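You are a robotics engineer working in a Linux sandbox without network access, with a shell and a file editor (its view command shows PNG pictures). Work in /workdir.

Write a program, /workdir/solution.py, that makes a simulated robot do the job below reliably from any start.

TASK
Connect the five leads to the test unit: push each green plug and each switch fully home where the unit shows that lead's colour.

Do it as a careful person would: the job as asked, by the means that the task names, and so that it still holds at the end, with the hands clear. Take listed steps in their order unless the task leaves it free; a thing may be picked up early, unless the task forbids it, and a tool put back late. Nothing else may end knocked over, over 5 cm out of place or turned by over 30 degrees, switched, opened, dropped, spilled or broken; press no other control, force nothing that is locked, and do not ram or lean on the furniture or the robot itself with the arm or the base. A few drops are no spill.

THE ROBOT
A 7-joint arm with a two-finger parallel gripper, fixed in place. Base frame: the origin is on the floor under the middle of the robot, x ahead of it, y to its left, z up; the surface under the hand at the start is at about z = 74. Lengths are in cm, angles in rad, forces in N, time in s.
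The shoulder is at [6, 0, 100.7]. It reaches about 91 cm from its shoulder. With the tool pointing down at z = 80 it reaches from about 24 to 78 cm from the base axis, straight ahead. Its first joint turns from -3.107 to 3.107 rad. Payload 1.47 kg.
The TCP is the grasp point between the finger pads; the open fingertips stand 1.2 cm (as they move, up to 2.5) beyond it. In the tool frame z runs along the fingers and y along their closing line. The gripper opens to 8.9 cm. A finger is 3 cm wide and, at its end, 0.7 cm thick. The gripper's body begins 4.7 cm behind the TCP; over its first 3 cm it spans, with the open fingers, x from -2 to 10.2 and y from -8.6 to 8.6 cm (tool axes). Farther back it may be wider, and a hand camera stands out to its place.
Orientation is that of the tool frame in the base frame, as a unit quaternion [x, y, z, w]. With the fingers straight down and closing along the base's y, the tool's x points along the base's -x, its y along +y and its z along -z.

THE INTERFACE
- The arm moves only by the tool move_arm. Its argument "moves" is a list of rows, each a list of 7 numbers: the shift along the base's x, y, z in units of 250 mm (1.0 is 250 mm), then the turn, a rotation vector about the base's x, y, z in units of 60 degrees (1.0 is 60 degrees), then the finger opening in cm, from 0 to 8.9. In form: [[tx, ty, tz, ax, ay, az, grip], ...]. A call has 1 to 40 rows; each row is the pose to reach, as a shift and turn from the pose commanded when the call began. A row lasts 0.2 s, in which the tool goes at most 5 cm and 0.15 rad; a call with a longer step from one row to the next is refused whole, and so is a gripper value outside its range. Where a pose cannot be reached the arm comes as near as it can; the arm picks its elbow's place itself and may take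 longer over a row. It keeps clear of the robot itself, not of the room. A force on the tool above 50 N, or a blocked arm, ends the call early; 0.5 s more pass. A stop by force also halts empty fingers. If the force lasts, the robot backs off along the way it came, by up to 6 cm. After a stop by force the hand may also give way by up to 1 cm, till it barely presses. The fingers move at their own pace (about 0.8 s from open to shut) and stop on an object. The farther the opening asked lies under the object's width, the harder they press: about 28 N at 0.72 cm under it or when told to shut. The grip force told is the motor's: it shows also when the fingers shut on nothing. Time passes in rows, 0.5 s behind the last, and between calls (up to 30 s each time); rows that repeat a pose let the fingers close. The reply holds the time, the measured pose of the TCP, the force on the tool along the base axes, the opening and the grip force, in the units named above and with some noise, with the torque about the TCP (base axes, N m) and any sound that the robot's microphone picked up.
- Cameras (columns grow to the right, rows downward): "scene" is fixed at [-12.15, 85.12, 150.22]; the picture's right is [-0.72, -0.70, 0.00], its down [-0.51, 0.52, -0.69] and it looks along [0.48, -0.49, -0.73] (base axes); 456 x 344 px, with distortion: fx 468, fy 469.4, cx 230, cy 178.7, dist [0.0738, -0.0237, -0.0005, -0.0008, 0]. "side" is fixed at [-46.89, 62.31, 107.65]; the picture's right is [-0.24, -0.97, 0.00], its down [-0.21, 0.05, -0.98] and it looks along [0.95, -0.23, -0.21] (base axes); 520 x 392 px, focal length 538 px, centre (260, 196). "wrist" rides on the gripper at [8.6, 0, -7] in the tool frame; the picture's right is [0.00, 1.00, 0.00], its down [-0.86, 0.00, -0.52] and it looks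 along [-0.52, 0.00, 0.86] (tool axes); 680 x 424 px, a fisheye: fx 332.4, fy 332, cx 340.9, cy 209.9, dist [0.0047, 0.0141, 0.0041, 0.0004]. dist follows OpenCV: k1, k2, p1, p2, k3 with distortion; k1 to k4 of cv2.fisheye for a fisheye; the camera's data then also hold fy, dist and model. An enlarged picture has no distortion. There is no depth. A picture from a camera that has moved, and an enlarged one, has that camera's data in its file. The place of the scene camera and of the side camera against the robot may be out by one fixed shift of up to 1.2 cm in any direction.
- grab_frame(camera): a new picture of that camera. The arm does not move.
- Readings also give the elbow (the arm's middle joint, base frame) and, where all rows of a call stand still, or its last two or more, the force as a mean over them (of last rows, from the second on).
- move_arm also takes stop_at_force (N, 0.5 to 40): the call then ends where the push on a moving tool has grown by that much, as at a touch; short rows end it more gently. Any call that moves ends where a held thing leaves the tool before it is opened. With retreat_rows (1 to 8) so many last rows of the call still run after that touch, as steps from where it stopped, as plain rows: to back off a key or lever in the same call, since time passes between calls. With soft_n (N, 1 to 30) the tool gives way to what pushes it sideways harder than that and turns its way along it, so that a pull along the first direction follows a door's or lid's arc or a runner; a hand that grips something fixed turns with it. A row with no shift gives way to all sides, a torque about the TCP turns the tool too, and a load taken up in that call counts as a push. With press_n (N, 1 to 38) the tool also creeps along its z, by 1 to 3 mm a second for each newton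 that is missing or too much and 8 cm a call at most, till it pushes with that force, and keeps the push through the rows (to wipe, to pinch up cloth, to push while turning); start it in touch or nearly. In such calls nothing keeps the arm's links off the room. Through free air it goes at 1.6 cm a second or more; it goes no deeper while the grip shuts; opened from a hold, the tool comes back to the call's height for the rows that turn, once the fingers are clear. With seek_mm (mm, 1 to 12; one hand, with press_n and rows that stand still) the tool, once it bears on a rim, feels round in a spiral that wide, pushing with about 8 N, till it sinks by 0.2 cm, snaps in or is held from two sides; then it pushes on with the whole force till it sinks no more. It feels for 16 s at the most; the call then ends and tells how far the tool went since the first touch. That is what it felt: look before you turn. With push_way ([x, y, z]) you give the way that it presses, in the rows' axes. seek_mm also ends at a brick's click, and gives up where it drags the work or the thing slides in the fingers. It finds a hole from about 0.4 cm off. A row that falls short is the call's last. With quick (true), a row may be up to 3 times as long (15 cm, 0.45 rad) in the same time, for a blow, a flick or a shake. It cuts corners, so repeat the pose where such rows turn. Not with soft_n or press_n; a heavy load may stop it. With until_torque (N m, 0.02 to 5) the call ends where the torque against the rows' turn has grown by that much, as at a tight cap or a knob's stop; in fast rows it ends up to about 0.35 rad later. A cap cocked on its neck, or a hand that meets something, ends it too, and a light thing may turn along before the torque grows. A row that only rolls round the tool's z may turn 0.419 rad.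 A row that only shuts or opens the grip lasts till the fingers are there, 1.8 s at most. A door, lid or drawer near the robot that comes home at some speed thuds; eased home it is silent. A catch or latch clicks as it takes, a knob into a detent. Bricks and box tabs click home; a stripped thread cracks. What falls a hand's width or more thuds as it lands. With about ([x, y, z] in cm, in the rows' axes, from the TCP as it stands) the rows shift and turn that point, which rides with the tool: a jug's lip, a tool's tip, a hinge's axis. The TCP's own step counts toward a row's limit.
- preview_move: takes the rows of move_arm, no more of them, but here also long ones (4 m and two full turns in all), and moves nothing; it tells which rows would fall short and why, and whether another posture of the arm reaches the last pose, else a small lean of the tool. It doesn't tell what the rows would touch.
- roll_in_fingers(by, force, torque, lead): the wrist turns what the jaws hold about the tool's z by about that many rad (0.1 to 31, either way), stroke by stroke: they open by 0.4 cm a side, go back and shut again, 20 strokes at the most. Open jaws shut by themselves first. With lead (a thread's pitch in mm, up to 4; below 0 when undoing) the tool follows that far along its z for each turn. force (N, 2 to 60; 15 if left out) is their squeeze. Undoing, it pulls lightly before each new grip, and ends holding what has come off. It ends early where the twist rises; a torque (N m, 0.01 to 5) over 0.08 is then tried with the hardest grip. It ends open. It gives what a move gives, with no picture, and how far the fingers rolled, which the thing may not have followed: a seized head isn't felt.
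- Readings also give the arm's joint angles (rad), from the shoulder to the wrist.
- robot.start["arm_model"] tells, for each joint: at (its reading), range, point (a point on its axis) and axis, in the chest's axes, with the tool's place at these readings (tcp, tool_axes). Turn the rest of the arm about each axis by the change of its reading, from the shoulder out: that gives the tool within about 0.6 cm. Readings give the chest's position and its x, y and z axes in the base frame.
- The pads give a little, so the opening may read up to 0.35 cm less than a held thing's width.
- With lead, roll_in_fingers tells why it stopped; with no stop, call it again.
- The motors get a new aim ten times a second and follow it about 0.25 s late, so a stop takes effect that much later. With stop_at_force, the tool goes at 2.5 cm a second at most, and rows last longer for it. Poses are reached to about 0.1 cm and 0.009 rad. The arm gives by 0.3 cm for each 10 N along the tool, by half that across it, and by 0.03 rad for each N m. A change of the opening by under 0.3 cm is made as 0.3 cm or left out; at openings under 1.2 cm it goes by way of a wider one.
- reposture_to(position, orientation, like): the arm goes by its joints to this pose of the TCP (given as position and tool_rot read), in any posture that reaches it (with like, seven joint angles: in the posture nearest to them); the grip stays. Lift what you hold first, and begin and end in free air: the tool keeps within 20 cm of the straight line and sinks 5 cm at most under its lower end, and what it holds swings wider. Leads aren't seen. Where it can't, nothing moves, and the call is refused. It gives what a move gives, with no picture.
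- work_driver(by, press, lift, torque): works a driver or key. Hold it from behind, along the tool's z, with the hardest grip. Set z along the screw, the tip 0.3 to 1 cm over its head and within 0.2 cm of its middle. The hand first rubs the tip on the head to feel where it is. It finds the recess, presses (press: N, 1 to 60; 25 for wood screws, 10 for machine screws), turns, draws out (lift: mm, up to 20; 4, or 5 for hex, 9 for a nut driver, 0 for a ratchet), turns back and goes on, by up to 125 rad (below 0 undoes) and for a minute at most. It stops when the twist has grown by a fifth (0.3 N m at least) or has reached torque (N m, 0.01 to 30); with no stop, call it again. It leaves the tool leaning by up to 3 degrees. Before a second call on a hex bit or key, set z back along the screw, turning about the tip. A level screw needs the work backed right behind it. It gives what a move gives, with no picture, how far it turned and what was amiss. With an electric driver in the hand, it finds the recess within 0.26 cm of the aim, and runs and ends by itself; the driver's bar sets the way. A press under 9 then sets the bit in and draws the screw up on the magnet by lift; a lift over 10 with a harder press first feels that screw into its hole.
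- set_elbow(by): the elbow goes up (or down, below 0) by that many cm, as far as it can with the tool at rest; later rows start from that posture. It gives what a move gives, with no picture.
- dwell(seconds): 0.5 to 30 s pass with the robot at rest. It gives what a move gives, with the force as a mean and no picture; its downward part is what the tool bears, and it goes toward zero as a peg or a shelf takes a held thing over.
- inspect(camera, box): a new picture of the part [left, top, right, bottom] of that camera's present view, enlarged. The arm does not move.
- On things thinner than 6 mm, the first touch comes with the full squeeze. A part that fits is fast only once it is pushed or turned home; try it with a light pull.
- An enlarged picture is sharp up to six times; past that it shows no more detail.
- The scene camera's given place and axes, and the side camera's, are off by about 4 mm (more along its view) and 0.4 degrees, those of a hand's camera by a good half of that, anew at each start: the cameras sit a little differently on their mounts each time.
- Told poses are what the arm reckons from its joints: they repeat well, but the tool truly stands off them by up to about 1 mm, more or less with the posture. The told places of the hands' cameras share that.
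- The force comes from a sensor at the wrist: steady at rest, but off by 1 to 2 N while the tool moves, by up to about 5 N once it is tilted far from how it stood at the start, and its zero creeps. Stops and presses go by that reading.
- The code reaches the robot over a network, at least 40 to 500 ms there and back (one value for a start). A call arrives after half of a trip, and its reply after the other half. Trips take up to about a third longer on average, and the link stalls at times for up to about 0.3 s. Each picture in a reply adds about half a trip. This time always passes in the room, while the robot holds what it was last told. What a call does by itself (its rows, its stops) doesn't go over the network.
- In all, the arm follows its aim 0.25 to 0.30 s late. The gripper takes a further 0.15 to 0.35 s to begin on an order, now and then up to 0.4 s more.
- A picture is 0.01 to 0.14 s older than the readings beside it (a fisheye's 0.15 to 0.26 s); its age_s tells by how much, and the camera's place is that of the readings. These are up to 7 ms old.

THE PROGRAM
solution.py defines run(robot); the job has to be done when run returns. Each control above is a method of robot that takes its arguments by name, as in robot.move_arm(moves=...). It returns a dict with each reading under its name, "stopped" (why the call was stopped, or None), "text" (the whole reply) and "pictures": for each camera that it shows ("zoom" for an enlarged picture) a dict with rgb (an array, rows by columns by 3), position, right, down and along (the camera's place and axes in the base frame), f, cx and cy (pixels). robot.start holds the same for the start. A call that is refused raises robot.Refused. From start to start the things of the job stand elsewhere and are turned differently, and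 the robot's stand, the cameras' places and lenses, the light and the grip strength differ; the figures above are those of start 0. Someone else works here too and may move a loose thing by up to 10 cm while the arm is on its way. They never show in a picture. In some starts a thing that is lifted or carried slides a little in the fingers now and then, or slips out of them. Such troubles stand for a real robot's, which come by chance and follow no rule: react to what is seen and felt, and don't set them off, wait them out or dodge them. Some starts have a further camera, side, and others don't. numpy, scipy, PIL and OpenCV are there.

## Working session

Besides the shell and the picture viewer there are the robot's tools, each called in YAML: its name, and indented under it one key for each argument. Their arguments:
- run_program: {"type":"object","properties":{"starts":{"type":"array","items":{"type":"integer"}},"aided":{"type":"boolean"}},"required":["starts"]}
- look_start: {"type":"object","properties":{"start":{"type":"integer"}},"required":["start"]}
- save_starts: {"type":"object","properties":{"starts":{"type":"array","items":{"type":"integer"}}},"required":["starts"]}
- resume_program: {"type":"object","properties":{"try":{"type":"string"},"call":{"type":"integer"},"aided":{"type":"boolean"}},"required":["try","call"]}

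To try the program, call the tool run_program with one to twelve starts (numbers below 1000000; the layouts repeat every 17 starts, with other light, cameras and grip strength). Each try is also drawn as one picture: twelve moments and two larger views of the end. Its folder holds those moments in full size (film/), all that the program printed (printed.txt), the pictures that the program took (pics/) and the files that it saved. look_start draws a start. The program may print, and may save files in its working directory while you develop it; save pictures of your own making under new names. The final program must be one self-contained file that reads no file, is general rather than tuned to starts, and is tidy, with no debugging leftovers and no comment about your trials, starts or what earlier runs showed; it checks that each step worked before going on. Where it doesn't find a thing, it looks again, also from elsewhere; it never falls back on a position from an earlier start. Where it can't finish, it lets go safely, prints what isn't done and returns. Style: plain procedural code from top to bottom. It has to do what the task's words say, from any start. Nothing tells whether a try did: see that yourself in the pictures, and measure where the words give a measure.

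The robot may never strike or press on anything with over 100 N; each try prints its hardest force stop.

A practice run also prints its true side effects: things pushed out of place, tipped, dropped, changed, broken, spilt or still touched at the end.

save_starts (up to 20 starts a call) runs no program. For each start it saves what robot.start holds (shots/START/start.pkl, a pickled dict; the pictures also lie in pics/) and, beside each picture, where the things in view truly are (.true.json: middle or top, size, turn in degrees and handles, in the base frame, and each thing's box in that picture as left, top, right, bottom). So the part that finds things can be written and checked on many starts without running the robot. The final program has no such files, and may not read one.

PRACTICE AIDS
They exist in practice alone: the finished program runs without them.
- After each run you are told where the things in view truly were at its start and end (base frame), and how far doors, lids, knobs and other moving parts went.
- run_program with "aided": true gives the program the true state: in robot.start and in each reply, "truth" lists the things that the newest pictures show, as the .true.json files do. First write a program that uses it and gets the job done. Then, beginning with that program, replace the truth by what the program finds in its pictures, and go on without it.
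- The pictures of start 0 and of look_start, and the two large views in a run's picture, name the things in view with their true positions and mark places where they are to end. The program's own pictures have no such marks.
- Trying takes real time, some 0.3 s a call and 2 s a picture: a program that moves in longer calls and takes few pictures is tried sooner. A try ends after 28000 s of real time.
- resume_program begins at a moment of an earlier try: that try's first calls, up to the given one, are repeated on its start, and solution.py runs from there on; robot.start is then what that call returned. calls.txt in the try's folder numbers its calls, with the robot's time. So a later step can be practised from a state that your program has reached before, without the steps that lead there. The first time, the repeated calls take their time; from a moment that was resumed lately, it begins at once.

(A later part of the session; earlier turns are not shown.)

```bash
cd /workdir; ls; wc -l src/*; diff -r src src_030 | head -400
```

```text
__pycache__
ba.pkl
ba.py
ba2.py
build.sh
dev.py
dims.pkl
ed.py
final.sh
fing.py
fitlib.py
fix2.py
fix3.py
fix4.py
fix5.py
fix6.py
fix7.py
fix8.py
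fix9.py
lg.sh
lib0.py
mont.py
pics
runs
shots
sm.sh
solution.py
solution_024.txt
solution_030.txt
src
src_014
src_016
src_019
src_023
src_024
src_027
src_029
src_030
start0
t_all.py
t_b.py
t_c.py
t_cal.py
t_cal2.py
t_d.py
t_e.py
t_fk.py
t_g.py
t_h.py
t_k.py
t_l.py
t_m.py
t_o.py
t_p.py
t_q.py
t_r.py
t_s.py
t_t.py
t_unit.py
t_v.py
t_w.py
t_x.py
t_y.py
t_y2.py
t_z.py
tidy1.py
tmp
top.py
tri.py
util.py
   122 src/a_head.py
    53 src/b_pics.py
   172 src/c_model.py
   175 src/c_param.py
   109 src/d_arm.py
   145 src/e_unit.py
   166 src/f_chart.py
   172 src/g_find.py
   226 src/h_plan.py
   376 src/i_act.py
    76 src/x_aided.py
    28 src/x_base.py
    56 src/x_dev.py
    62 src/x_ins.py
    38 src/x_peel.py
    29 src/x_post.py
    23 src/x_roll.py
   106 src/x_run2.py
     2 src/x_say.py
    17 src/y_slip.py
  2153 total
diff -r src/a_head.py src_030/a_head.py
36,37d35
< ON_ITS_BACK = 2.3
< LEAN = 1.15
43d40
< HANGING_BEHIND = 5.5
94c91
<     return np.array([np.cos(yaw), np.sin(yaw)])
---
>     return np.array([math.cos(yaw), math.sin(yaw)])
diff -r src/d_arm.py src_030/d_arm.py
40,42c40,42
<     short = job['table'] + height - here(job)[2, 3]
<     if short > 0.3:
<         move(job, pose((0, 0, short)) @ here(job), step, hold=0)
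---
>     missing = job['table'] + height - here(job)[2, 3]
>     if missing > 0.3:
>         move(job, pose((0, 0, missing)) @ here(job), step, hold=0)
diff -r src/g_find.py src_030/g_find.py
15,18d14
< def missing(job, end):
<     return end not in job['loose'] and end not in job['depths']
< 
< 
80,82c76,78
< def open_table(job, eye):
<     """The cells of a chart that lie on the table and aren't hidden from the eye by a connector in its socket."""
<     mask = chart_points()[..., 0] > TABLE_EDGE - 0.5
---
> def not_in_sockets(job, eye):
>     """The cells of a chart that aren't hidden from the eye by a connector in its socket."""
>     mask = np.ones(CHART_SHAPE, bool)
110c106
<         where = (distance < 42) & open_table(job, eye)
---
>         where = (distance < 42) & not_in_sockets(job, eye)
155c151
<     where = around_point(middle, 12) & open_table(job, eye) & ~job['looked in vain'][end]
---
>     where = around_point(middle, 12) & not_in_sockets(job, eye) & ~job['looked in vain'][end]
168c164
<         if again[1] > min(share, 0.9 if end[0] == 'plug' else 0.75):
---
>         if again[1] > min(share, 0.75):
diff -r src/h_plan.py src_030/h_plan.py
49,53d48
< def is_stray(job, end):
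<     """Whether a lead's other end is nowhere to be seen, as when it hangs over the table's edge."""
<     return missing(job, partner(end)) and job['turns'][end] < 4
< 
< 
57,58c52,53
<     A lead that is begun is finished first, and a stray one is fetched. A lead caught under another is hard to get out,
<     so the leads go in the order that needs the least making way, and what the next one would cover is moved before.
---
>     A lead that is begun is finished first. A lead caught under another is hard to get out, so the leads go in the
>     order that needs the least making way, and whatever the next one would cover is moved back before.
60,62c55,57
<     urgent = [end for end in ends if partner(end) in job['depths']] or [end for end in ends if is_stray(job, end)]
<     if urgent:
<         return min(urgent, key=lambda end: job['tries'][end]), []
---
>     begun = [end for end in ends if partner(end) in job['depths']]
>     if begun:
>         return min(begun, key=lambda end: job['tries'][end]), []
82c77
<     stuck = switch in ends and job['tries'][plug] - job['turns'][plug] >= 3 * (job['tries'][switch] + 1)
---
>     stuck = switch in ends and job['tries'][plug] >= 3 * (job['tries'][switch] + 1)
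172,185d166
< def choose_turning_place(job, end, roll):
<     """A clear place near the hand to set a connector down, facing the unit, with room to lean against its roll."""
<     room = distances_from(tall_things(job) | other_connectors(job, end))
<     room_from_cables = distances_from(other_leads(job, end[1]))
<     spots = grid((-25, -18), (WALL + (34 if roll < 0 else 20), 24), -SOCKET_HEIGHT, 1).reshape(-1, 3)
<     bodies = spots[:, None] + np.outer((3.5, 1.5, 0, -2), (1, 0, 0))
<     score = read_chart(room, bodies).min(1).clip(0, 6) + read_chart(room_from_cables, bodies).min(1).clip(0, 2)
<     score -= 0.2 * np.linalg.norm((spots - apply(inverse(job['unit']), here(job)[:3, 3]))[:, :2], axis=1)
<     if partner(end) in job['depths']:
<         span = spots - (6, 0, 0) - apply(home_place(job, partner(end)), (-10, 0, 0))
<         score -= 2 * (np.linalg.norm(span, axis=1) + 14 - CABLE_LENGTH).clip(0)
<     return pose(spots[np.argmax(score)])
< 
< 
193c174
< def choose_laying_way(job, end, roll):
---
> def choose_laying_way(job, end):
196,197c177
<     The way begins flat, so that the hanging connector tips onto its underside as it meets the table. If the held one
<     is rolled, the hand has to begin turned against the way by as much, and ends on the side that its wrist allows.
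---
>     The way begins flat, so that the hanging connector tips onto its underside as it meets the table.
199d178
<     side, reach = (np.sign(roll), 8) if roll else (side_of(job, end), abs(job['sockets'][end]))
207c186
<         yaws = side * np.linspace(first, last, 13)
---
>         yaws = side_of(job, end) * np.linspace(first, last, 13)
209,212c188,189
<         points += (x, side * (reach + aside)) - points[-1]
<         facing = yaws - roll * np.linspace(2, 0, 13).clip(0, 1)
<         stops = points + HANGING_BEHIND * (heading(facing) - heading(yaws)).T
<         way = [(pose((*stops[k], -SOCKET_HEIGHT), facing[k]), height) for k, height in heights.items()]
---
>         points += (x, job['sockets'][end] + side_of(job, end) * aside) - points[-1]
>         way = [(pose((*points[k], -SOCKET_HEIGHT), yaws[k]), height) for k, height in heights.items()]
214c191
<         wrist_roll = math.atan2(*(tools[0][1::-1, 3] - job['shoulder'][1::-1])) - job['yaw'] - facing[0]
---
>         wrist_roll = math.atan2(*(tools[0][1::-1, 3] - job['shoulder'][1::-1])) - job['yaw'] - yaws[0]
diff -r src/i_act.py src_030/i_act.py
85,104c85,93
< def put_back(job, end, start):
<     """Lays a connector that couldn't be carried back where it was taken, unless it has slipped out."""
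<     if holding(job):
<         job['snags'][end] += 1
<         move(job, hand_at(job, start, CARRY_HEIGHT), 2)
<         lay_down(job, start)
< 
< 
< def set_down_upright(job, end, roll):
<     """Lets go of the held connector at a clear place. Returns False if it couldn't be carried there.
< 
<     A rolled one slides off the hand, which leans far against the roll; the cable's twist turns it the rest of the way.
<     """
<     spot = choose_turning_place(job, end, roll)
<     leaning = spot @ pose(roll=-np.sign(roll) * LEAN)
<     debug('    SETDOWN', tag(end), roll, spot[:2, 3])
<     if not carry(job, [(spot, CARRY_HEIGHT + 1), (leaning, CARRY_HEIGHT + 1)]):
<         return False
<     move(job, hand_at(job, leaning, 3.3 if roll else GRIP_HEIGHT), 0.3, stop_at_force=3)
<     set_opening(job, WORK_OPENING)
---
> def turn_upright(job, end, hold, roll):
>     """Takes a connector that lies on its side, leans the hand over and lets it slide off the lower finger."""
>     dev_hold(job, end, hold, hold['pose'])  # dev
>     job['snags'][end] += 1
>     leaning = hold['pose'] @ pose(roll=-math.copysign(0.65, roll))
>     if take(job, hold) and carry(job, [(hold['pose'], 4), (leaning, 4)]):
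>         move(job, hand_at(job, leaning, 1.3), 0.2, stop_at_force=3)
>         say(job, 'leaning')  # dev
>     set_opening(job, BODY_OPENING)
107d95
<     return True
115,119c103,104
< def lift_out(job, end, start, roll=0.0):
<     """Lifts a lead by one end till it hangs free of the others, and lays it down on top of them, toward its socket.
< 
<     An end that hangs from the table would hook under its edge, so such a lead is lifted beyond that, beside the base.
<     """
---
> def lift_out(job, end, start):
>     """Lifts a lead by one end till it hangs free of the others, and lays it down on top of them, toward its socket."""
122c107
<     way = choose_laying_way(job, end, roll)
---
>     way = choose_laying_way(job, end)
124,127c109
<     base = inverse(job['unit'])[1, 3]
<     hanging = missing(job, partner(end))
<     first = np.array([TABLE_EDGE - 3.5, base + math.copysign(26, spot[1] - base)]) if hanging else spot
<     halfway, above, over = (pose((*at, 0), angles(start)[0]) for at in ((start[:2, 3] + first) / 2, first, spot))
---
>     halfway, above = (pose((*point, 0), angles(start)[0]) for point in ((start[:2, 3] + spot) / 2, spot))
130c112
<     rising += turning(over, yaw, HANGING_LENGTH + 4) + [(pose(over[:3, 3], yaw), HANGING_LENGTH + 11)]
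---
>     rising += turning(above, yaw, HANGING_LENGTH + 4) + [(pose(above[:3, 3], yaw), HANGING_LENGTH + 11)]
132c114
<         return holding(job) and not hanging and carry(job, way[-2:])
---
>         return holding(job) and carry(job, way[-2:])
140,160d121
< def set_right(job, end, hold, roll, whole_lead):
<     """Takes a connector and sets it down upright, after laying the whole lead out anew if that is asked for.
< 
<     Which way round the cable of one on its back is twisted can't be seen, so both ways are tried in turn.
<     """
<     dev_hold(job, end, hold, hold['pose'])  # dev
<     debug('    SETRIGHT', tag(end), roll, whole_lead)
<     job['turns'][end] += 1
<     if abs(roll) > ON_ITS_BACK:
<         roll = math.pi * (-1) ** job['turns'][end]
<     else:
<         roll = math.copysign(math.pi / 2, roll) if abs(roll) > MOST_ROLL else 0.0
<     if not take(job, hold):
<         job['failed holds'][end] += [hold['pose'][:2, 3]] * 2
<         let_go(job)
<         return
<     lifted = lift_out(job, end, hold['pose'], roll) if whole_lead else carry(job, [(hold['pose'], CARRY_HEIGHT + 1)])
<     if not (lifted and set_down_upright(job, end, roll)):
<         put_back(job, end, hold['pose'])
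< 
< 
222c183,189
<     return carried and carry(job, [(pose((-6, y, 0)), CARRY_HEIGHT)])
---
>     if carried and carry(job, [(pose((-6, y, 0)), CARRY_HEIGHT)]):
>         return True
>     if holding(job):
>         job['snags'][end] += 1
>         move(job, hand_at(job, start, CARRY_HEIGHT), 2)
>         lay_down(job, start)
>     return False
246c213,216
<     """Takes a connector by its grip, carries it to its socket and pushes it home."""
---
>     """Takes a connector by its grip, carries it to its socket and pushes it home.
> 
>     A lead goes in plug first. Taken by its switch, it is only laid out anew, to bring its plug within reach.
>     """
255,256c225,226
<         put_back(job, end, hold['pose'])
<     elif insert(job, end, held):
---
>         return
>     if (end[0] == 'plug' or partner(end) in job['depths']) and insert(job, end, held):
259,262c229,232
<     else:
<         behind = pose((-20, job['sockets'][end], 0))
<         carry(job, [(behind, CARRY_HEIGHT)])
<         lay_down(job, behind)
---
>         return
>     behind = pose((-20, job['sockets'][end], 0))
>     carry(job, [(behind, CARRY_HEIGHT)])
>     lay_down(job, behind)
295,298c265
<     """One step for a loose connector: connects it if it lies well for that, else brings it into a better position.
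< 
<     A lead goes in plug first. Taken by its switch, it is only laid out anew, for the sake of its plug.
<     """
---
>     """One step for a loose connector: connects it if it lies well for that, else draws it clear or turns it upright."""
307,310c274
<     first_end = partner(end) not in job['depths']
<     if is_stray(job, end):
<         set_right(job, end, min(holds, key=lambda hold: hold['cost']), roll, whole_lead=True)
<     elif paths or job['snags'][end] > 1 or holds[0]['clutter'] > 0.08 or abs(pitch) > MOST_PITCH or not seen['sure']:
---
>     if paths or job['snags'][end] > 1 or holds[0]['clutter'] > 0.08 or abs(pitch) > MOST_PITCH or not seen['sure']:
312,315c276,277
<     elif first_end and end[0] == 'switch':
<         set_right(job, end, holds[0], roll, whole_lead=True)
<     elif abs(roll) > MOST_ROLL:
<         set_right(job, end, holds[0], roll, whole_lead=first_end and job['turns'][end] % 3 == 2)
---
>     elif abs(roll) > MOST_ROLL and (end[0] == 'plug' or partner(end) in job['depths']):
>         turn_upright(job, end, holds[0], roll)
328c290
<     hidden = [end for end in left if missing(job, end) and partner(end) in job['depths']]
---
>     hidden = [end for end in left if end not in job['loose'] | job['depths'] and partner(end) in job['depths']]
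352c314
<             **{count: collections.Counter() for count in ('tries', 'shifts', 'snags', 'turns')}}
---
>             'tries': collections.Counter(), 'shifts': collections.Counter(), 'snags': collections.Counter()}
Only in src: y_slip.py
```

```bash
cd /workdir; cp solution_030.txt solution.py; cp -r src src_038; cat build.sh final.sh; cat src/a_head.py src/b_pics.py src/c_model.py src/d_arm.py
```

```text
#!/bin/bash
cd /workdir/src
for f in a_head b_pics c_model d_arm e_unit f_chart g_find h_plan i_act x_dev "$@"; do sed -e :a -e '/^\n*$/{$d;N;ba' -e '}' $f.py; echo; echo; done > ../solution.py
cd ..; python3 -m py_compile solution.py
#!/bin/bash
# builds the clean solution.py: no dev lines
cd /workdir
python3 - <<'PY'
import re
parts = []
for f in 'a_head b_pics c_model d_arm e_unit f_chart g_find h_plan i_act'.split():
    lines = [l for l in open(f'src/{f}.py').read().split('\n') if not l.rstrip().endswith('# dev') and not l.strip().startswith('debug(')]
    parts.append('\n'.join(lines).strip('\n'))
open('solution.py', 'w').write('\n\n\n'.join(parts) + '\n')
PY
python3 -m py_compile solution.py
"""Connect the five leads to the test unit.

Lengths are in cm, angles in rad and forces in N. A pose is a 4 x 4 matrix. A connector's frame has its origin at the
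tip of the nose, x pointing the way it is pushed and z up. The unit's frame has its origin midway between the sockets'
mouths, x pointing into the unit, y to the left and z up. The hand works with its camera on the side of the nose.
"""
import collections
import itertools
import math

import cv2
import numpy as np
from scipy.spatial import ConvexHull
from scipy.spatial.transform import Rotation

COLOURS = ('red', 'orange', 'yellow', 'blue', 'white')
PAINT = {'red': (168, 56, 60), 'orange': (222, 110, 43), 'yellow': (205, 170, 45), 'blue': (52, 88, 174),
         'white': (206, 204, 196), 'green': (80, 165, 42), 'black': (48, 48, 48), 'hole': (20, 20, 20),
         'steel': (72, 70, 80), 'metal': (135, 130, 120), 'table': (105, 112, 112), 'top': (88, 98, 112)}

SURFACE = 74.0
SOCKET_HEIGHT = 4.0
SOCKET_PLACES = (23.5, 18.5, 13.5, 8.5, 3.5, -3.5, -8.5, -13.5, -18.5, -23.5)
LABEL_AT = (2.18, 2.99)
LABEL_SIZE = (2.678, 4.273)
FULL_OPENING = 8.9
WORK_OPENING = 2.8
BODY_OPENING = 2.6
CABLE_OPENING = 1.5
FINGER_REACH = 2.55
TRAVEL_HEIGHT = 11.0
CARRY_HEIGHT = 6.5
GRIP_HEIGHT = 0.36
MOST_PITCH = 0.3
MOST_ROLL = 0.4
ON_ITS_BACK = 2.3
LEAN = 1.15
NEAREST = 29.0
ARM_LENGTH = 62.5
WRIST_OFFSET = (7.6, 24.7)
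CABLE_LENGTH = 45.0
HANGING_LENGTH = 43.2
HANGING_BEHIND = 5.5
CABLE_GAP = 2.0
WORK_AREA = (-30, 32)
TABLE_EDGE = -35.5
WALL = -44.0
SURVEY_SPOTS = ((-6.5, 19), (-6.5, 0), (-6.5, -19))
SEARCH_SPOTS = ((-10, 33), (-24, 22), (-6.5, 19), (-6.5, 0), (-24, 0), (-6.5, -19), (-24, -22), (-12, -31))
LEAST_DEPTH = 0.6
MOST_PULL = 3.5
MOST_PUSH = 42.0
SEATING_PUSH = 14.0
MOST_TRIES = 10
MOST_STEPS = 50

SHADES = COLOURS + ('green', 'dark', 'table', 'unseen')
CHART_CORNER = np.array([-44.0, -48.0])
CHART_STEP = 0.1
CHART_SHAPE = (520, 960)
CHART_LEVEL = 0.7 - SOCKET_HEIGHT
# Pitches and rolls in which a connector may come to rest
TILTS = ((0, 0), (0, 1.57), (0, -1.57), (0, 3.14), (-0.35, 0), (-0.7, 0), (-1.05, 0), (0.35, 0), (0, 0.8), (0, -0.8),
         (-0.6, 0.6), (-0.6, -0.6))

# grip: the TCP's place along the connector; depth: how far the nose goes into its socket;
# lying: the height of its axis when it lies on the table; marks: where along it, and how high, its colour shows
KINDS = {'plug': {'grip': -3.6, 'width': 1.41, 'depth': 0.75, 'length': 6.08, 'lying': 0.7,
                  'marks': (((-2.5, -2.1), 0.4), ((-5.9, -5.6), 0.35))},
         'switch': {'grip': -3.45, 'width': 1.61, 'depth': 0.75, 'length': 4.04, 'lying': 0.5,
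                    'marks': (((-2.2, -1.2), 0.48), ((-3.2, -2.4), 0.48))}}


# Poses

def pose(at=(0, 0, 0), yaw=0.0, pitch=0.0, roll=0.0):
    """A pose from its place and angles; a positive pitch raises the x axis."""
    T = np.eye(4)
    T[:3, :3] = Rotation.from_euler('ZYX', [yaw, -pitch, roll]).as_matrix()
    T[:3, 3] = at
    return T


def angles(T):
    yaw, pitch, roll = Rotation.from_matrix(T[:3, :3]).as_euler('ZYX')
    return yaw, -pitch, roll


def wrapped(angle):
    return (angle + math.pi) % (2 * math.pi) - math.pi


def heading(yaw):
    return np.array([np.cos(yaw), np.sin(yaw)])


def apply(T, points):
    return np.asarray(points, float) @ T[:3, :3].T + T[:3, 3]


def inverse(T):
    return np.linalg.inv(T)


def hand(at, yaw=0.0, pitch=0.0, roll=0.0):
    """The pose of a tool that points down, with its camera on the side that yaw points to."""
    return pose(at, yaw, pitch, roll) @ np.diag([1.0, -1.0, -1.0, 1.0])


def tool_pose(reading):
    T = np.eye(4)
    T[:3, :3] = Rotation.from_quat(reading['tool_rot']).as_matrix()
    T[:3, 3] = reading['position']
    return T


def camera_pose(picture):
    T = np.eye(4)
    T[:3] = np.array([picture[key] for key in ('right', 'down', 'along', 'position')], float).T
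    return T


# Pictures

def make_view(picture, mount=np.eye(4)):
    """A picture with its camera's pose, corrected by the mount's error."""
    view = {key: picture.get(key) for key in ('rgb', 'f', 'fy', 'cx', 'cy', 'dist', 'model')}
    view['pose'] = camera_pose(picture) @ mount
    return view


def project(view, points):
    x, y, z = np.moveaxis(apply(inverse(view['pose']), points), -1, 0)
    k = view['dist']
    if view['model'] == 'fisheye':
        r = np.hypot(x, y) + 1e-12
        t = np.minimum(np.arctan2(r, z), 1.6)
        s = t * (1 + k[0] * t ** 2 + k[1] * t ** 4 + k[2] * t ** 6 + k[3] * t ** 8) / r
        a, b = x * s, y * s
    else:
        a, b = x / np.maximum(z, 1e-3), y / np.maximum(z, 1e-3)
        if k is not None:
            r2 = np.minimum(a * a + b * b, 1.0)
            s = 1 + k[0] * r2 + k[1] * r2 * r2
            a, b = a * s, b * s
    return np.stack([view['f'] * a + view['cx'], (view['fy'] or view['f']) * b + view['cy']], -1)


def in_picture(view, pixels, margin=2):
    height, width = view['rgb'].shape[:2]
    return ((pixels > margin) & (pixels < [width - 1 - margin, height - 1 - margin])).all(-1)


def sample(image, pixels):
    pixels = np.clip(pixels, -1e4, 1e4).astype(np.float32)
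    return cv2.remap(image, pixels[..., 0], pixels[..., 1], cv2.INTER_LINEAR, borderMode=cv2.BORDER_REPLICATE)


def grid(xs, ys, z, step):
    x, y = np.meshgrid(np.arange(*xs, step), np.arange(*ys, step), indexing='ij')
    return np.stack([x, y, np.full(x.shape, float(z))], -1)


def features(rgb):
    """Brightness and two measures of hue that don't depend on it."""
    r, g, b = np.moveaxis(np.asarray(rgb, np.float32), -1, 0)
    peak = np.maximum(np.maximum(r, g), b) + 20
    return np.stack([0.45 * np.log(peak / 130), (r - g) / peak, ((r + g) / 2 - b) / peak], -1)


def balance(rgb, ground):
    """Scales the colours so that the given ground colour becomes that of the table."""
    return np.asarray(rgb, np.float32) * np.float32(np.array(PAINT['table']) / np.maximum(ground, 10))


# Solid models: lists of convex parts. A part without paint only hides what lies behind it.

def solid(paint, corners):
    """The convex hull of some corners, with its faces and its edges."""
    hull = ConvexHull(corners)
    edges = {tuple(sorted(set(hull.simplices[i]) & set(hull.simplices[j])))
             for i, around in enumerate(hull.neighbors) for j in around
             if hull.equations[i, :3] @ hull.equations[j, :3] < 0.99999}
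    faces = np.unique(hull.equations.round(7), axis=0)
    return {'paint': paint, 'corners': corners, 'edges': np.array(sorted(edges)), 'faces': faces}


def block(paint, xs, width, height, bevel=0.0, at=(0, 0)):
    """A box around the x axis with bevelled edges."""
    half = np.array([xs[1] - xs[0], width, height]) / 2
    signs = np.array(list(itertools.product((-1, 1), repeat=3)))
    corners = np.vstack([signs * (half - bevel * (1 - axis)) for axis in np.eye(3)[:3 if bevel else 1]])
    return solid(paint, corners + (np.mean(xs), *at))


def circle(count=20):
    t = np.arange(count) * 2 * np.pi / count
    return np.c_[np.cos(t), np.sin(t)]


def rod(paint, *sections):
    """A round part around the x axis, from pairs of x and radius."""
    return solid(paint, np.vstack([np.insert(radius * circle(), 0, x, 1) for x, radius in sections]))


def decal(paint, outline, z):
    return solid(paint, np.vstack([np.insert(outline, 2, level, 1) for level in (z - 0.004, z)]))


def connector_model(kind, colour, sleeve='steel'):
    if kind == 'plug':
        parts = [block('green', (-0.9, 0), 1.012, 0.919, 0.074),
                 block('green', (-1.892, -0.798), 1.2, 1.4, 0.046),
                 rod(colour, (-2.7, 0.38), (-1.75, 0.425)),
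                 rod(sleeve, (-5.536, 0.62), (-5.466, 0.686), (-2.758, 0.686), (-2.688, 0.62)),
                 rod(colour, (-6.076, 0.259), (-5.35, 0.466))]
        for side in (-1, 1):
            screw = (-1.343, side * 0.26)
            parts += [block('hole', (-0.01, 0.005), 0.261, 0.327, at=(side * 0.262, -0.055)),
                      decal('hole', 0.195 * circle(10) + screw, 0.712),
                      decal('white', 0.137 * circle(10) + screw, 0.716)]
    else:
        parts = [block('black', (-0.9, -0.063), 2.056, 0.659, 0.051),
                 block('metal', (-0.2, 0), 1.729, 0.41),
                 block(colour, (-1.534, -0.828), 2.394, 0.984, 0.078),
                 block(colour, (-3.416, -1.1), 1.589, 0.963, 0.158),
                 rod(colour, (-4.035, 0.259), (-3.25, 0.466))]
        parts += [decal('hole', 0.119 * circle(10) + (-0.611, side * 0.479), 0.335) for side in (-1, 1)]
    tail = -KINDS[kind]['length']
    return parts + [rod(None, (tail - 2, 0.22), (tail, 0.22))]


def finger_model(opening):
    parts = []
    for side in (-1, 1):
        inner = 0.03 + side * opening / 2
        parts += [block('black', (-1.5, 1.5), 0.632, 1.6, at=(inner + side * 0.499, 0.347)),
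                  block('black', (-1.385, 1.385), 0.183, 1.6, at=(inner + side * 0.092, 0.282)),
                  block(None, (-1.55, 1.55), 0.9, 3.0, at=(inner + side * 0.41, -1.95))]
    return parts


def label_model(colours, places):
    outline = np.vstack([0.35 * circle(12) + np.multiply(corner, np.array(LABEL_SIZE) / 2 - 0.35)
                         for corner in itertools.product((-1, 1), repeat=2)])
    return [decal(colour, outline + (LABEL_AT[0], y), LABEL_AT[1]) for colour, y in zip(colours, places)]


UNIT_BODY = block(None, (0.2, 14), 56, 7, at=(0, -0.5))
OPEN_FINGERS = [solid(None, np.array([(x, side * y, z) for x in (-1.8, 1.8)
                                      for y, z in ((4.2, 1.4), (5.5, 1.4), (8.0, -2.5), (8.6, -6), (4.2, -6))]))
                for side in (-1, 1)]


def cast(parts, eye, rays):
    """The part that each ray meets first (-1 for none), and how many ray lengths away."""
    nearest, which = np.full(len(rays), np.inf), np.full(len(rays), -1)
    for k, part in enumerate(parts):
        slope = rays @ part['faces'][:, :3].T
        t = -(part['faces'] @ (*eye, 1)) / np.where(np.abs(slope) < 1e-12, 1e-12, slope)
        enter, leave = np.where(slope < 0, t, -np.inf).max(1), np.where(slope >= 0, t, np.inf).min(1)
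        hit = (enter < leave) & (enter > 0) & (enter < nearest)
        nearest[hit], which[hit] = enter[hit], k
    return which, nearest


def visible_edges(parts, eye, ground, step=0.08):
    """Points on the edges that show from the eye, the way across each edge, and the change of colour that way."""
    a, b = np.concatenate([part['corners'][part['edges'].T] for part in parts if part['paint']], 1)
    length = np.linalg.norm(b - a, axis=1)
    count = np.where(length < 0.02, 0, np.maximum(1, np.round(length / step))).astype(int)
    edge = np.repeat(np.arange(len(a)), count)
    share = (np.arange(len(edge)) - np.repeat(np.cumsum(count) - count, count) + 0.5) / count[edge]
    points = a[edge] + share[:, None] * (b - a)[edge]
    rays = points - eye
    across = np.cross(rays, (b - a)[edge])
    across /= np.linalg.norm(across, axis=1)[:, None] + 1e-9
    (one, t_one), (other, t_other) = (cast(parts, eye, rays + shift * across) for shift in (0.002, -0.002))
    looks = features([PAINT.get(part['paint'], [np.nan] * 3) for part in parts] + [PAINT[ground]])
    change = np.nan_to_num(looks[one] - looks[other])
    in_front = np.abs(np.minimum(t_one, t_other) - 1) * np.linalg.norm(rays, axis=1) < 0.03
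    shown = in_front & (np.linalg.norm(change, axis=1) > 0.08)
    return points[shown], across[shown], change[shown]


def edge_profiles(view, parts, place, ground, reach):
    """How much of the expected change of colour the picture shows at each distance across each edge."""
    if 'features' not in view:
        view['features'] = cv2.GaussianBlur(features(view['rgb']), (0, 0), 1.0)
    eye = apply(inverse(place), view['pose'][:3, 3])
    points, across, change = visible_edges(parts, eye, ground)
    inside = in_picture(view, project(view, apply(place, points)), 4)
    points, across, change = points[inside], across[inside], change[inside]
    if len(points) < 10:
        return None
    pixel = np.linalg.norm(points - eye, axis=1).mean() / view['f']
    half = max(1, round(max(0.025, reach / 10) / pixel))
    steps = math.ceil(reach / pixel) + 1
    distances = np.arange(-steps - half, steps + half + 1) * pixel
    lines = points[:, None] + distances[None, :, None] * across[:, None]
    seen = sample(view['features'], project(view, apply(place, lines)))
    wanted = change / (change ** 2).sum(1)[:, None]
    strength = np.einsum('nsk,nk->ns', seen[:, 2 * half:] - seen[:, :-2 * half], wanted)
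    return points, across, distances[half:-half], strength


def shift_onto_edges(view, parts, place, reach, ground='table'):
    """Slides a model on the level to where its edges suit the picture best."""
    profiles = edge_profiles(view, parts, place, ground, 1.5 * reach)
    if profiles is None:
        return place
    _, across, distances, strength = profiles
    shifts = grid((-reach, reach), (-reach, reach), 0, reach / 15).reshape(-1, 3) @ place[:3, :3]
    index = np.round((across @ shifts.T - distances[0]) / (distances[1] - distances[0])).astype(int)
    score = np.take_along_axis(np.clip(strength, 0, 0.5), np.clip(index, 0, len(distances) - 1), 1).sum(0)
    return place @ pose(shifts[np.argmax(score)])


def fit(view, parts, start, spread, reaches, ground='table', pivot=(0, 0, 0)):
    """Moves a model till its edges lie on the picture's. Returns its pose and the share of its edges that were found.

    spread tells how far it may be from start: along its x, y, z, and turned about those axes through the pivot.
    """
    stiffness = 1 / np.square(spread)
    moved, place, share = np.zeros(6), start, 0.0
    for reach in reaches:
        profiles = edge_profiles(view, parts, place, ground, reach)
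        if profiles is None:
            return start, 0.0
        points, across, distances, strength = profiles
        rows = np.arange(len(points))
        k = 1 + np.argmax((strength * (1 - 0.6 * (distances / distances[-1]) ** 2))[:, 1:-1], 1)
        before, peak, after = strength[rows, k - 1], strength[rows, k], strength[rows, k + 1]
        between = np.clip(0.5 * (after - before) / np.maximum(2 * peak - before - after, 1e-6), -0.7, 0.7)
        pixel = distances[1] - distances[0]
        error = distances[k] + between * pixel
        weight = np.clip(peak / 0.25, 0, 1) / (1 + (2.5 * error / reach) ** 2) ** 2
        jacobian = np.c_[across, np.cross(points - pivot, across)]
        weighted = jacobian.T * weight / (0.03 + reach / 3) ** 2
        moved += np.linalg.solve(weighted @ jacobian + np.diag(stiffness), weighted @ error - stiffness * moved)
        change = pose(moved[:3] + pivot)
        change[:3, :3] = Rotation.from_rotvec(moved[3:]).as_matrix()
        place = start @ change @ pose(-np.array(pivot, float))
        share = np.mean((peak > 0.12) & (np.abs(error) < max(0.05, pixel)))
    return place, share


# The arm

def rows_to(job, target, step, hold):
    now = tool_pose(job['reading'])
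    shift = target[:3, 3] - now[:3, 3]
    turn = Rotation.from_matrix(target[:3, :3] @ now[:3, :3].T).as_rotvec()
    count = max(min(math.ceil(np.linalg.norm(shift) / step), 36 - hold), math.ceil(np.linalg.norm(turn) / 0.12), 1)
    shares = [k / count for k in range(1, count + 1)] + [1.0] * hold
    return [[*map(float, shift * s / 25), *map(float, turn * s / (math.pi / 3)), job['opening']] for s in shares]


def move(job, target, step=3.5, hold=1, **options):
    """Moves the tool in a straight line. Returns False if the move was stopped on the way."""
    job['reading'] = job['robot'].move_arm(moves=rows_to(job, target, step, hold), **options)
    return job['reading']['stopped'] is None


def here(job):
    return tool_pose(job['reading'])


def distance_to(job, target):
    return np.linalg.norm(target[:3, 3] - here(job)[:3, 3])


def move_exactly(job, target):
    for _ in range(3):
        move(job, target)
        if distance_to(job, target) < 0.04:
            break
    return distance_to(job, target) < 0.3


def set_opening(job, opening):
    job['opening'] = opening
    move(job, here(job), hold=4)


def rise(job, height=TRAVEL_HEIGHT, step=2.5):
    short = job['table'] + height - here(job)[2, 3]
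    if short > 0.3:
        move(job, pose((0, 0, short)) @ here(job), step, hold=0)


def look(job, at=None, size=0.0):
    """A picture from the hand's camera: all of it, or enlarged to show size cm around a point."""
    if at is None:
        picture = job['robot'].grab_frame(camera='wrist')['pictures']['wrist']
    else:
        lens = dict(job['lens'], pose=here(job) @ job['camera'] @ job['mount'])
        half = min(lens['f'] * size / np.linalg.norm(at - lens['pose'][:3, 3]), 200)
        middle = np.clip(project(lens, at), half, np.array(lens['rgb'].shape[1::-1]) - half)
        box = [int(round(v)) for v in (*(middle - half), *(middle + half))]
        picture = job['robot'].inspect(camera='wrist', box=box)['pictures']['zoom']
    return make_view(picture, job['mount'])


def hand_for_view(job, point, height, yaw, pitch=0.3):
    """The tool's pose that puts the camera at a height straight above a point."""
    tool = hand((0, 0, 0), yaw, pitch)
    return pose(np.array(point) + (0, 0, height) - (tool @ job['camera'])[:3, 3]) @ tool


def room_from_wall(job, tool):
    """How far the hand and its camera are from the wall on the right."""
    tool = inverse(job['unit']) @ tool
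    return tool[1, 3] - WALL - 9.5 + 2.5 * min(tool[1, 0], 0)


def wrist_from_shoulder(job, tool):
    return apply(tool, (0, 0, -WRIST_OFFSET[1])) - job['shoulder']


def within_reach(job, tool):
    """A pose of the downward tool, moved off the wall, toward the shoulder or away from the base as far as needed."""
    tool = pose(job['unit'][:3, 1] * max(-room_from_wall(job, tool), 0)) @ tool
    *out, up = wrist_from_shoulder(job, tool)
    farthest = WRIST_OFFSET[0] + math.sqrt(ARM_LENGTH ** 2 - up ** 2)
    place = tool[:2, 3] - np.array(out) * max(1 - farthest / np.linalg.norm(out), 0)
    return pose((*(place * max(1, NEAREST / np.linalg.norm(place)) - tool[:2, 3]), 0)) @ tool


def straighten(job):
    """Brings the elbow back up between shoulder and wrist, clear of the wall and the joints' limits. Needs free air."""
    robot, reading, tool = job['robot'], job['reading'], here(job)
    joints = reading['joint angles']
    x, y, _ = wrist_from_shoulder(job, tool)
    azimuth = math.atan2(y, x)
    if max(abs(joints[0] - azimuth), abs(joints[2])) < 0.45 and joints[3] > 0.5:
        return
    roll = wrapped(azimuth - math.atan2(tool[1, 0], tool[0, 0]))
    like = [azimuth, min(joints[1], 0.3), 0.0, max(joints[3], 1.0), 0.0, joints[5], roll]
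    try:
        job['reading'] = robot.reposture_to(position=reading['position'], orientation=reading['tool_rot'], like=like)
    except robot.Refused:
        job['reading'] = robot.set_elbow(by=10)
    debug('    straighten', np.array(joints), np.array(job['reading']['joint angles']), distance_to(job, tool))


def go_over(job, target):
    """Takes the hand to a pose high over the table, turning it the way that leaves the wrist room."""
    roll = job['reading']['joint angles'][6]
    if abs(roll) > 1.0 and abs(roll + angles(inverse(here(job)) @ target)[0]) > 2.8:
        move(job, here(job) @ pose(yaw=-roll), hold=0)
    for _ in range(2):
        move(job, target, hold=2)
        straighten(job)
        if distance_to(job, target) < 1:
            break
```

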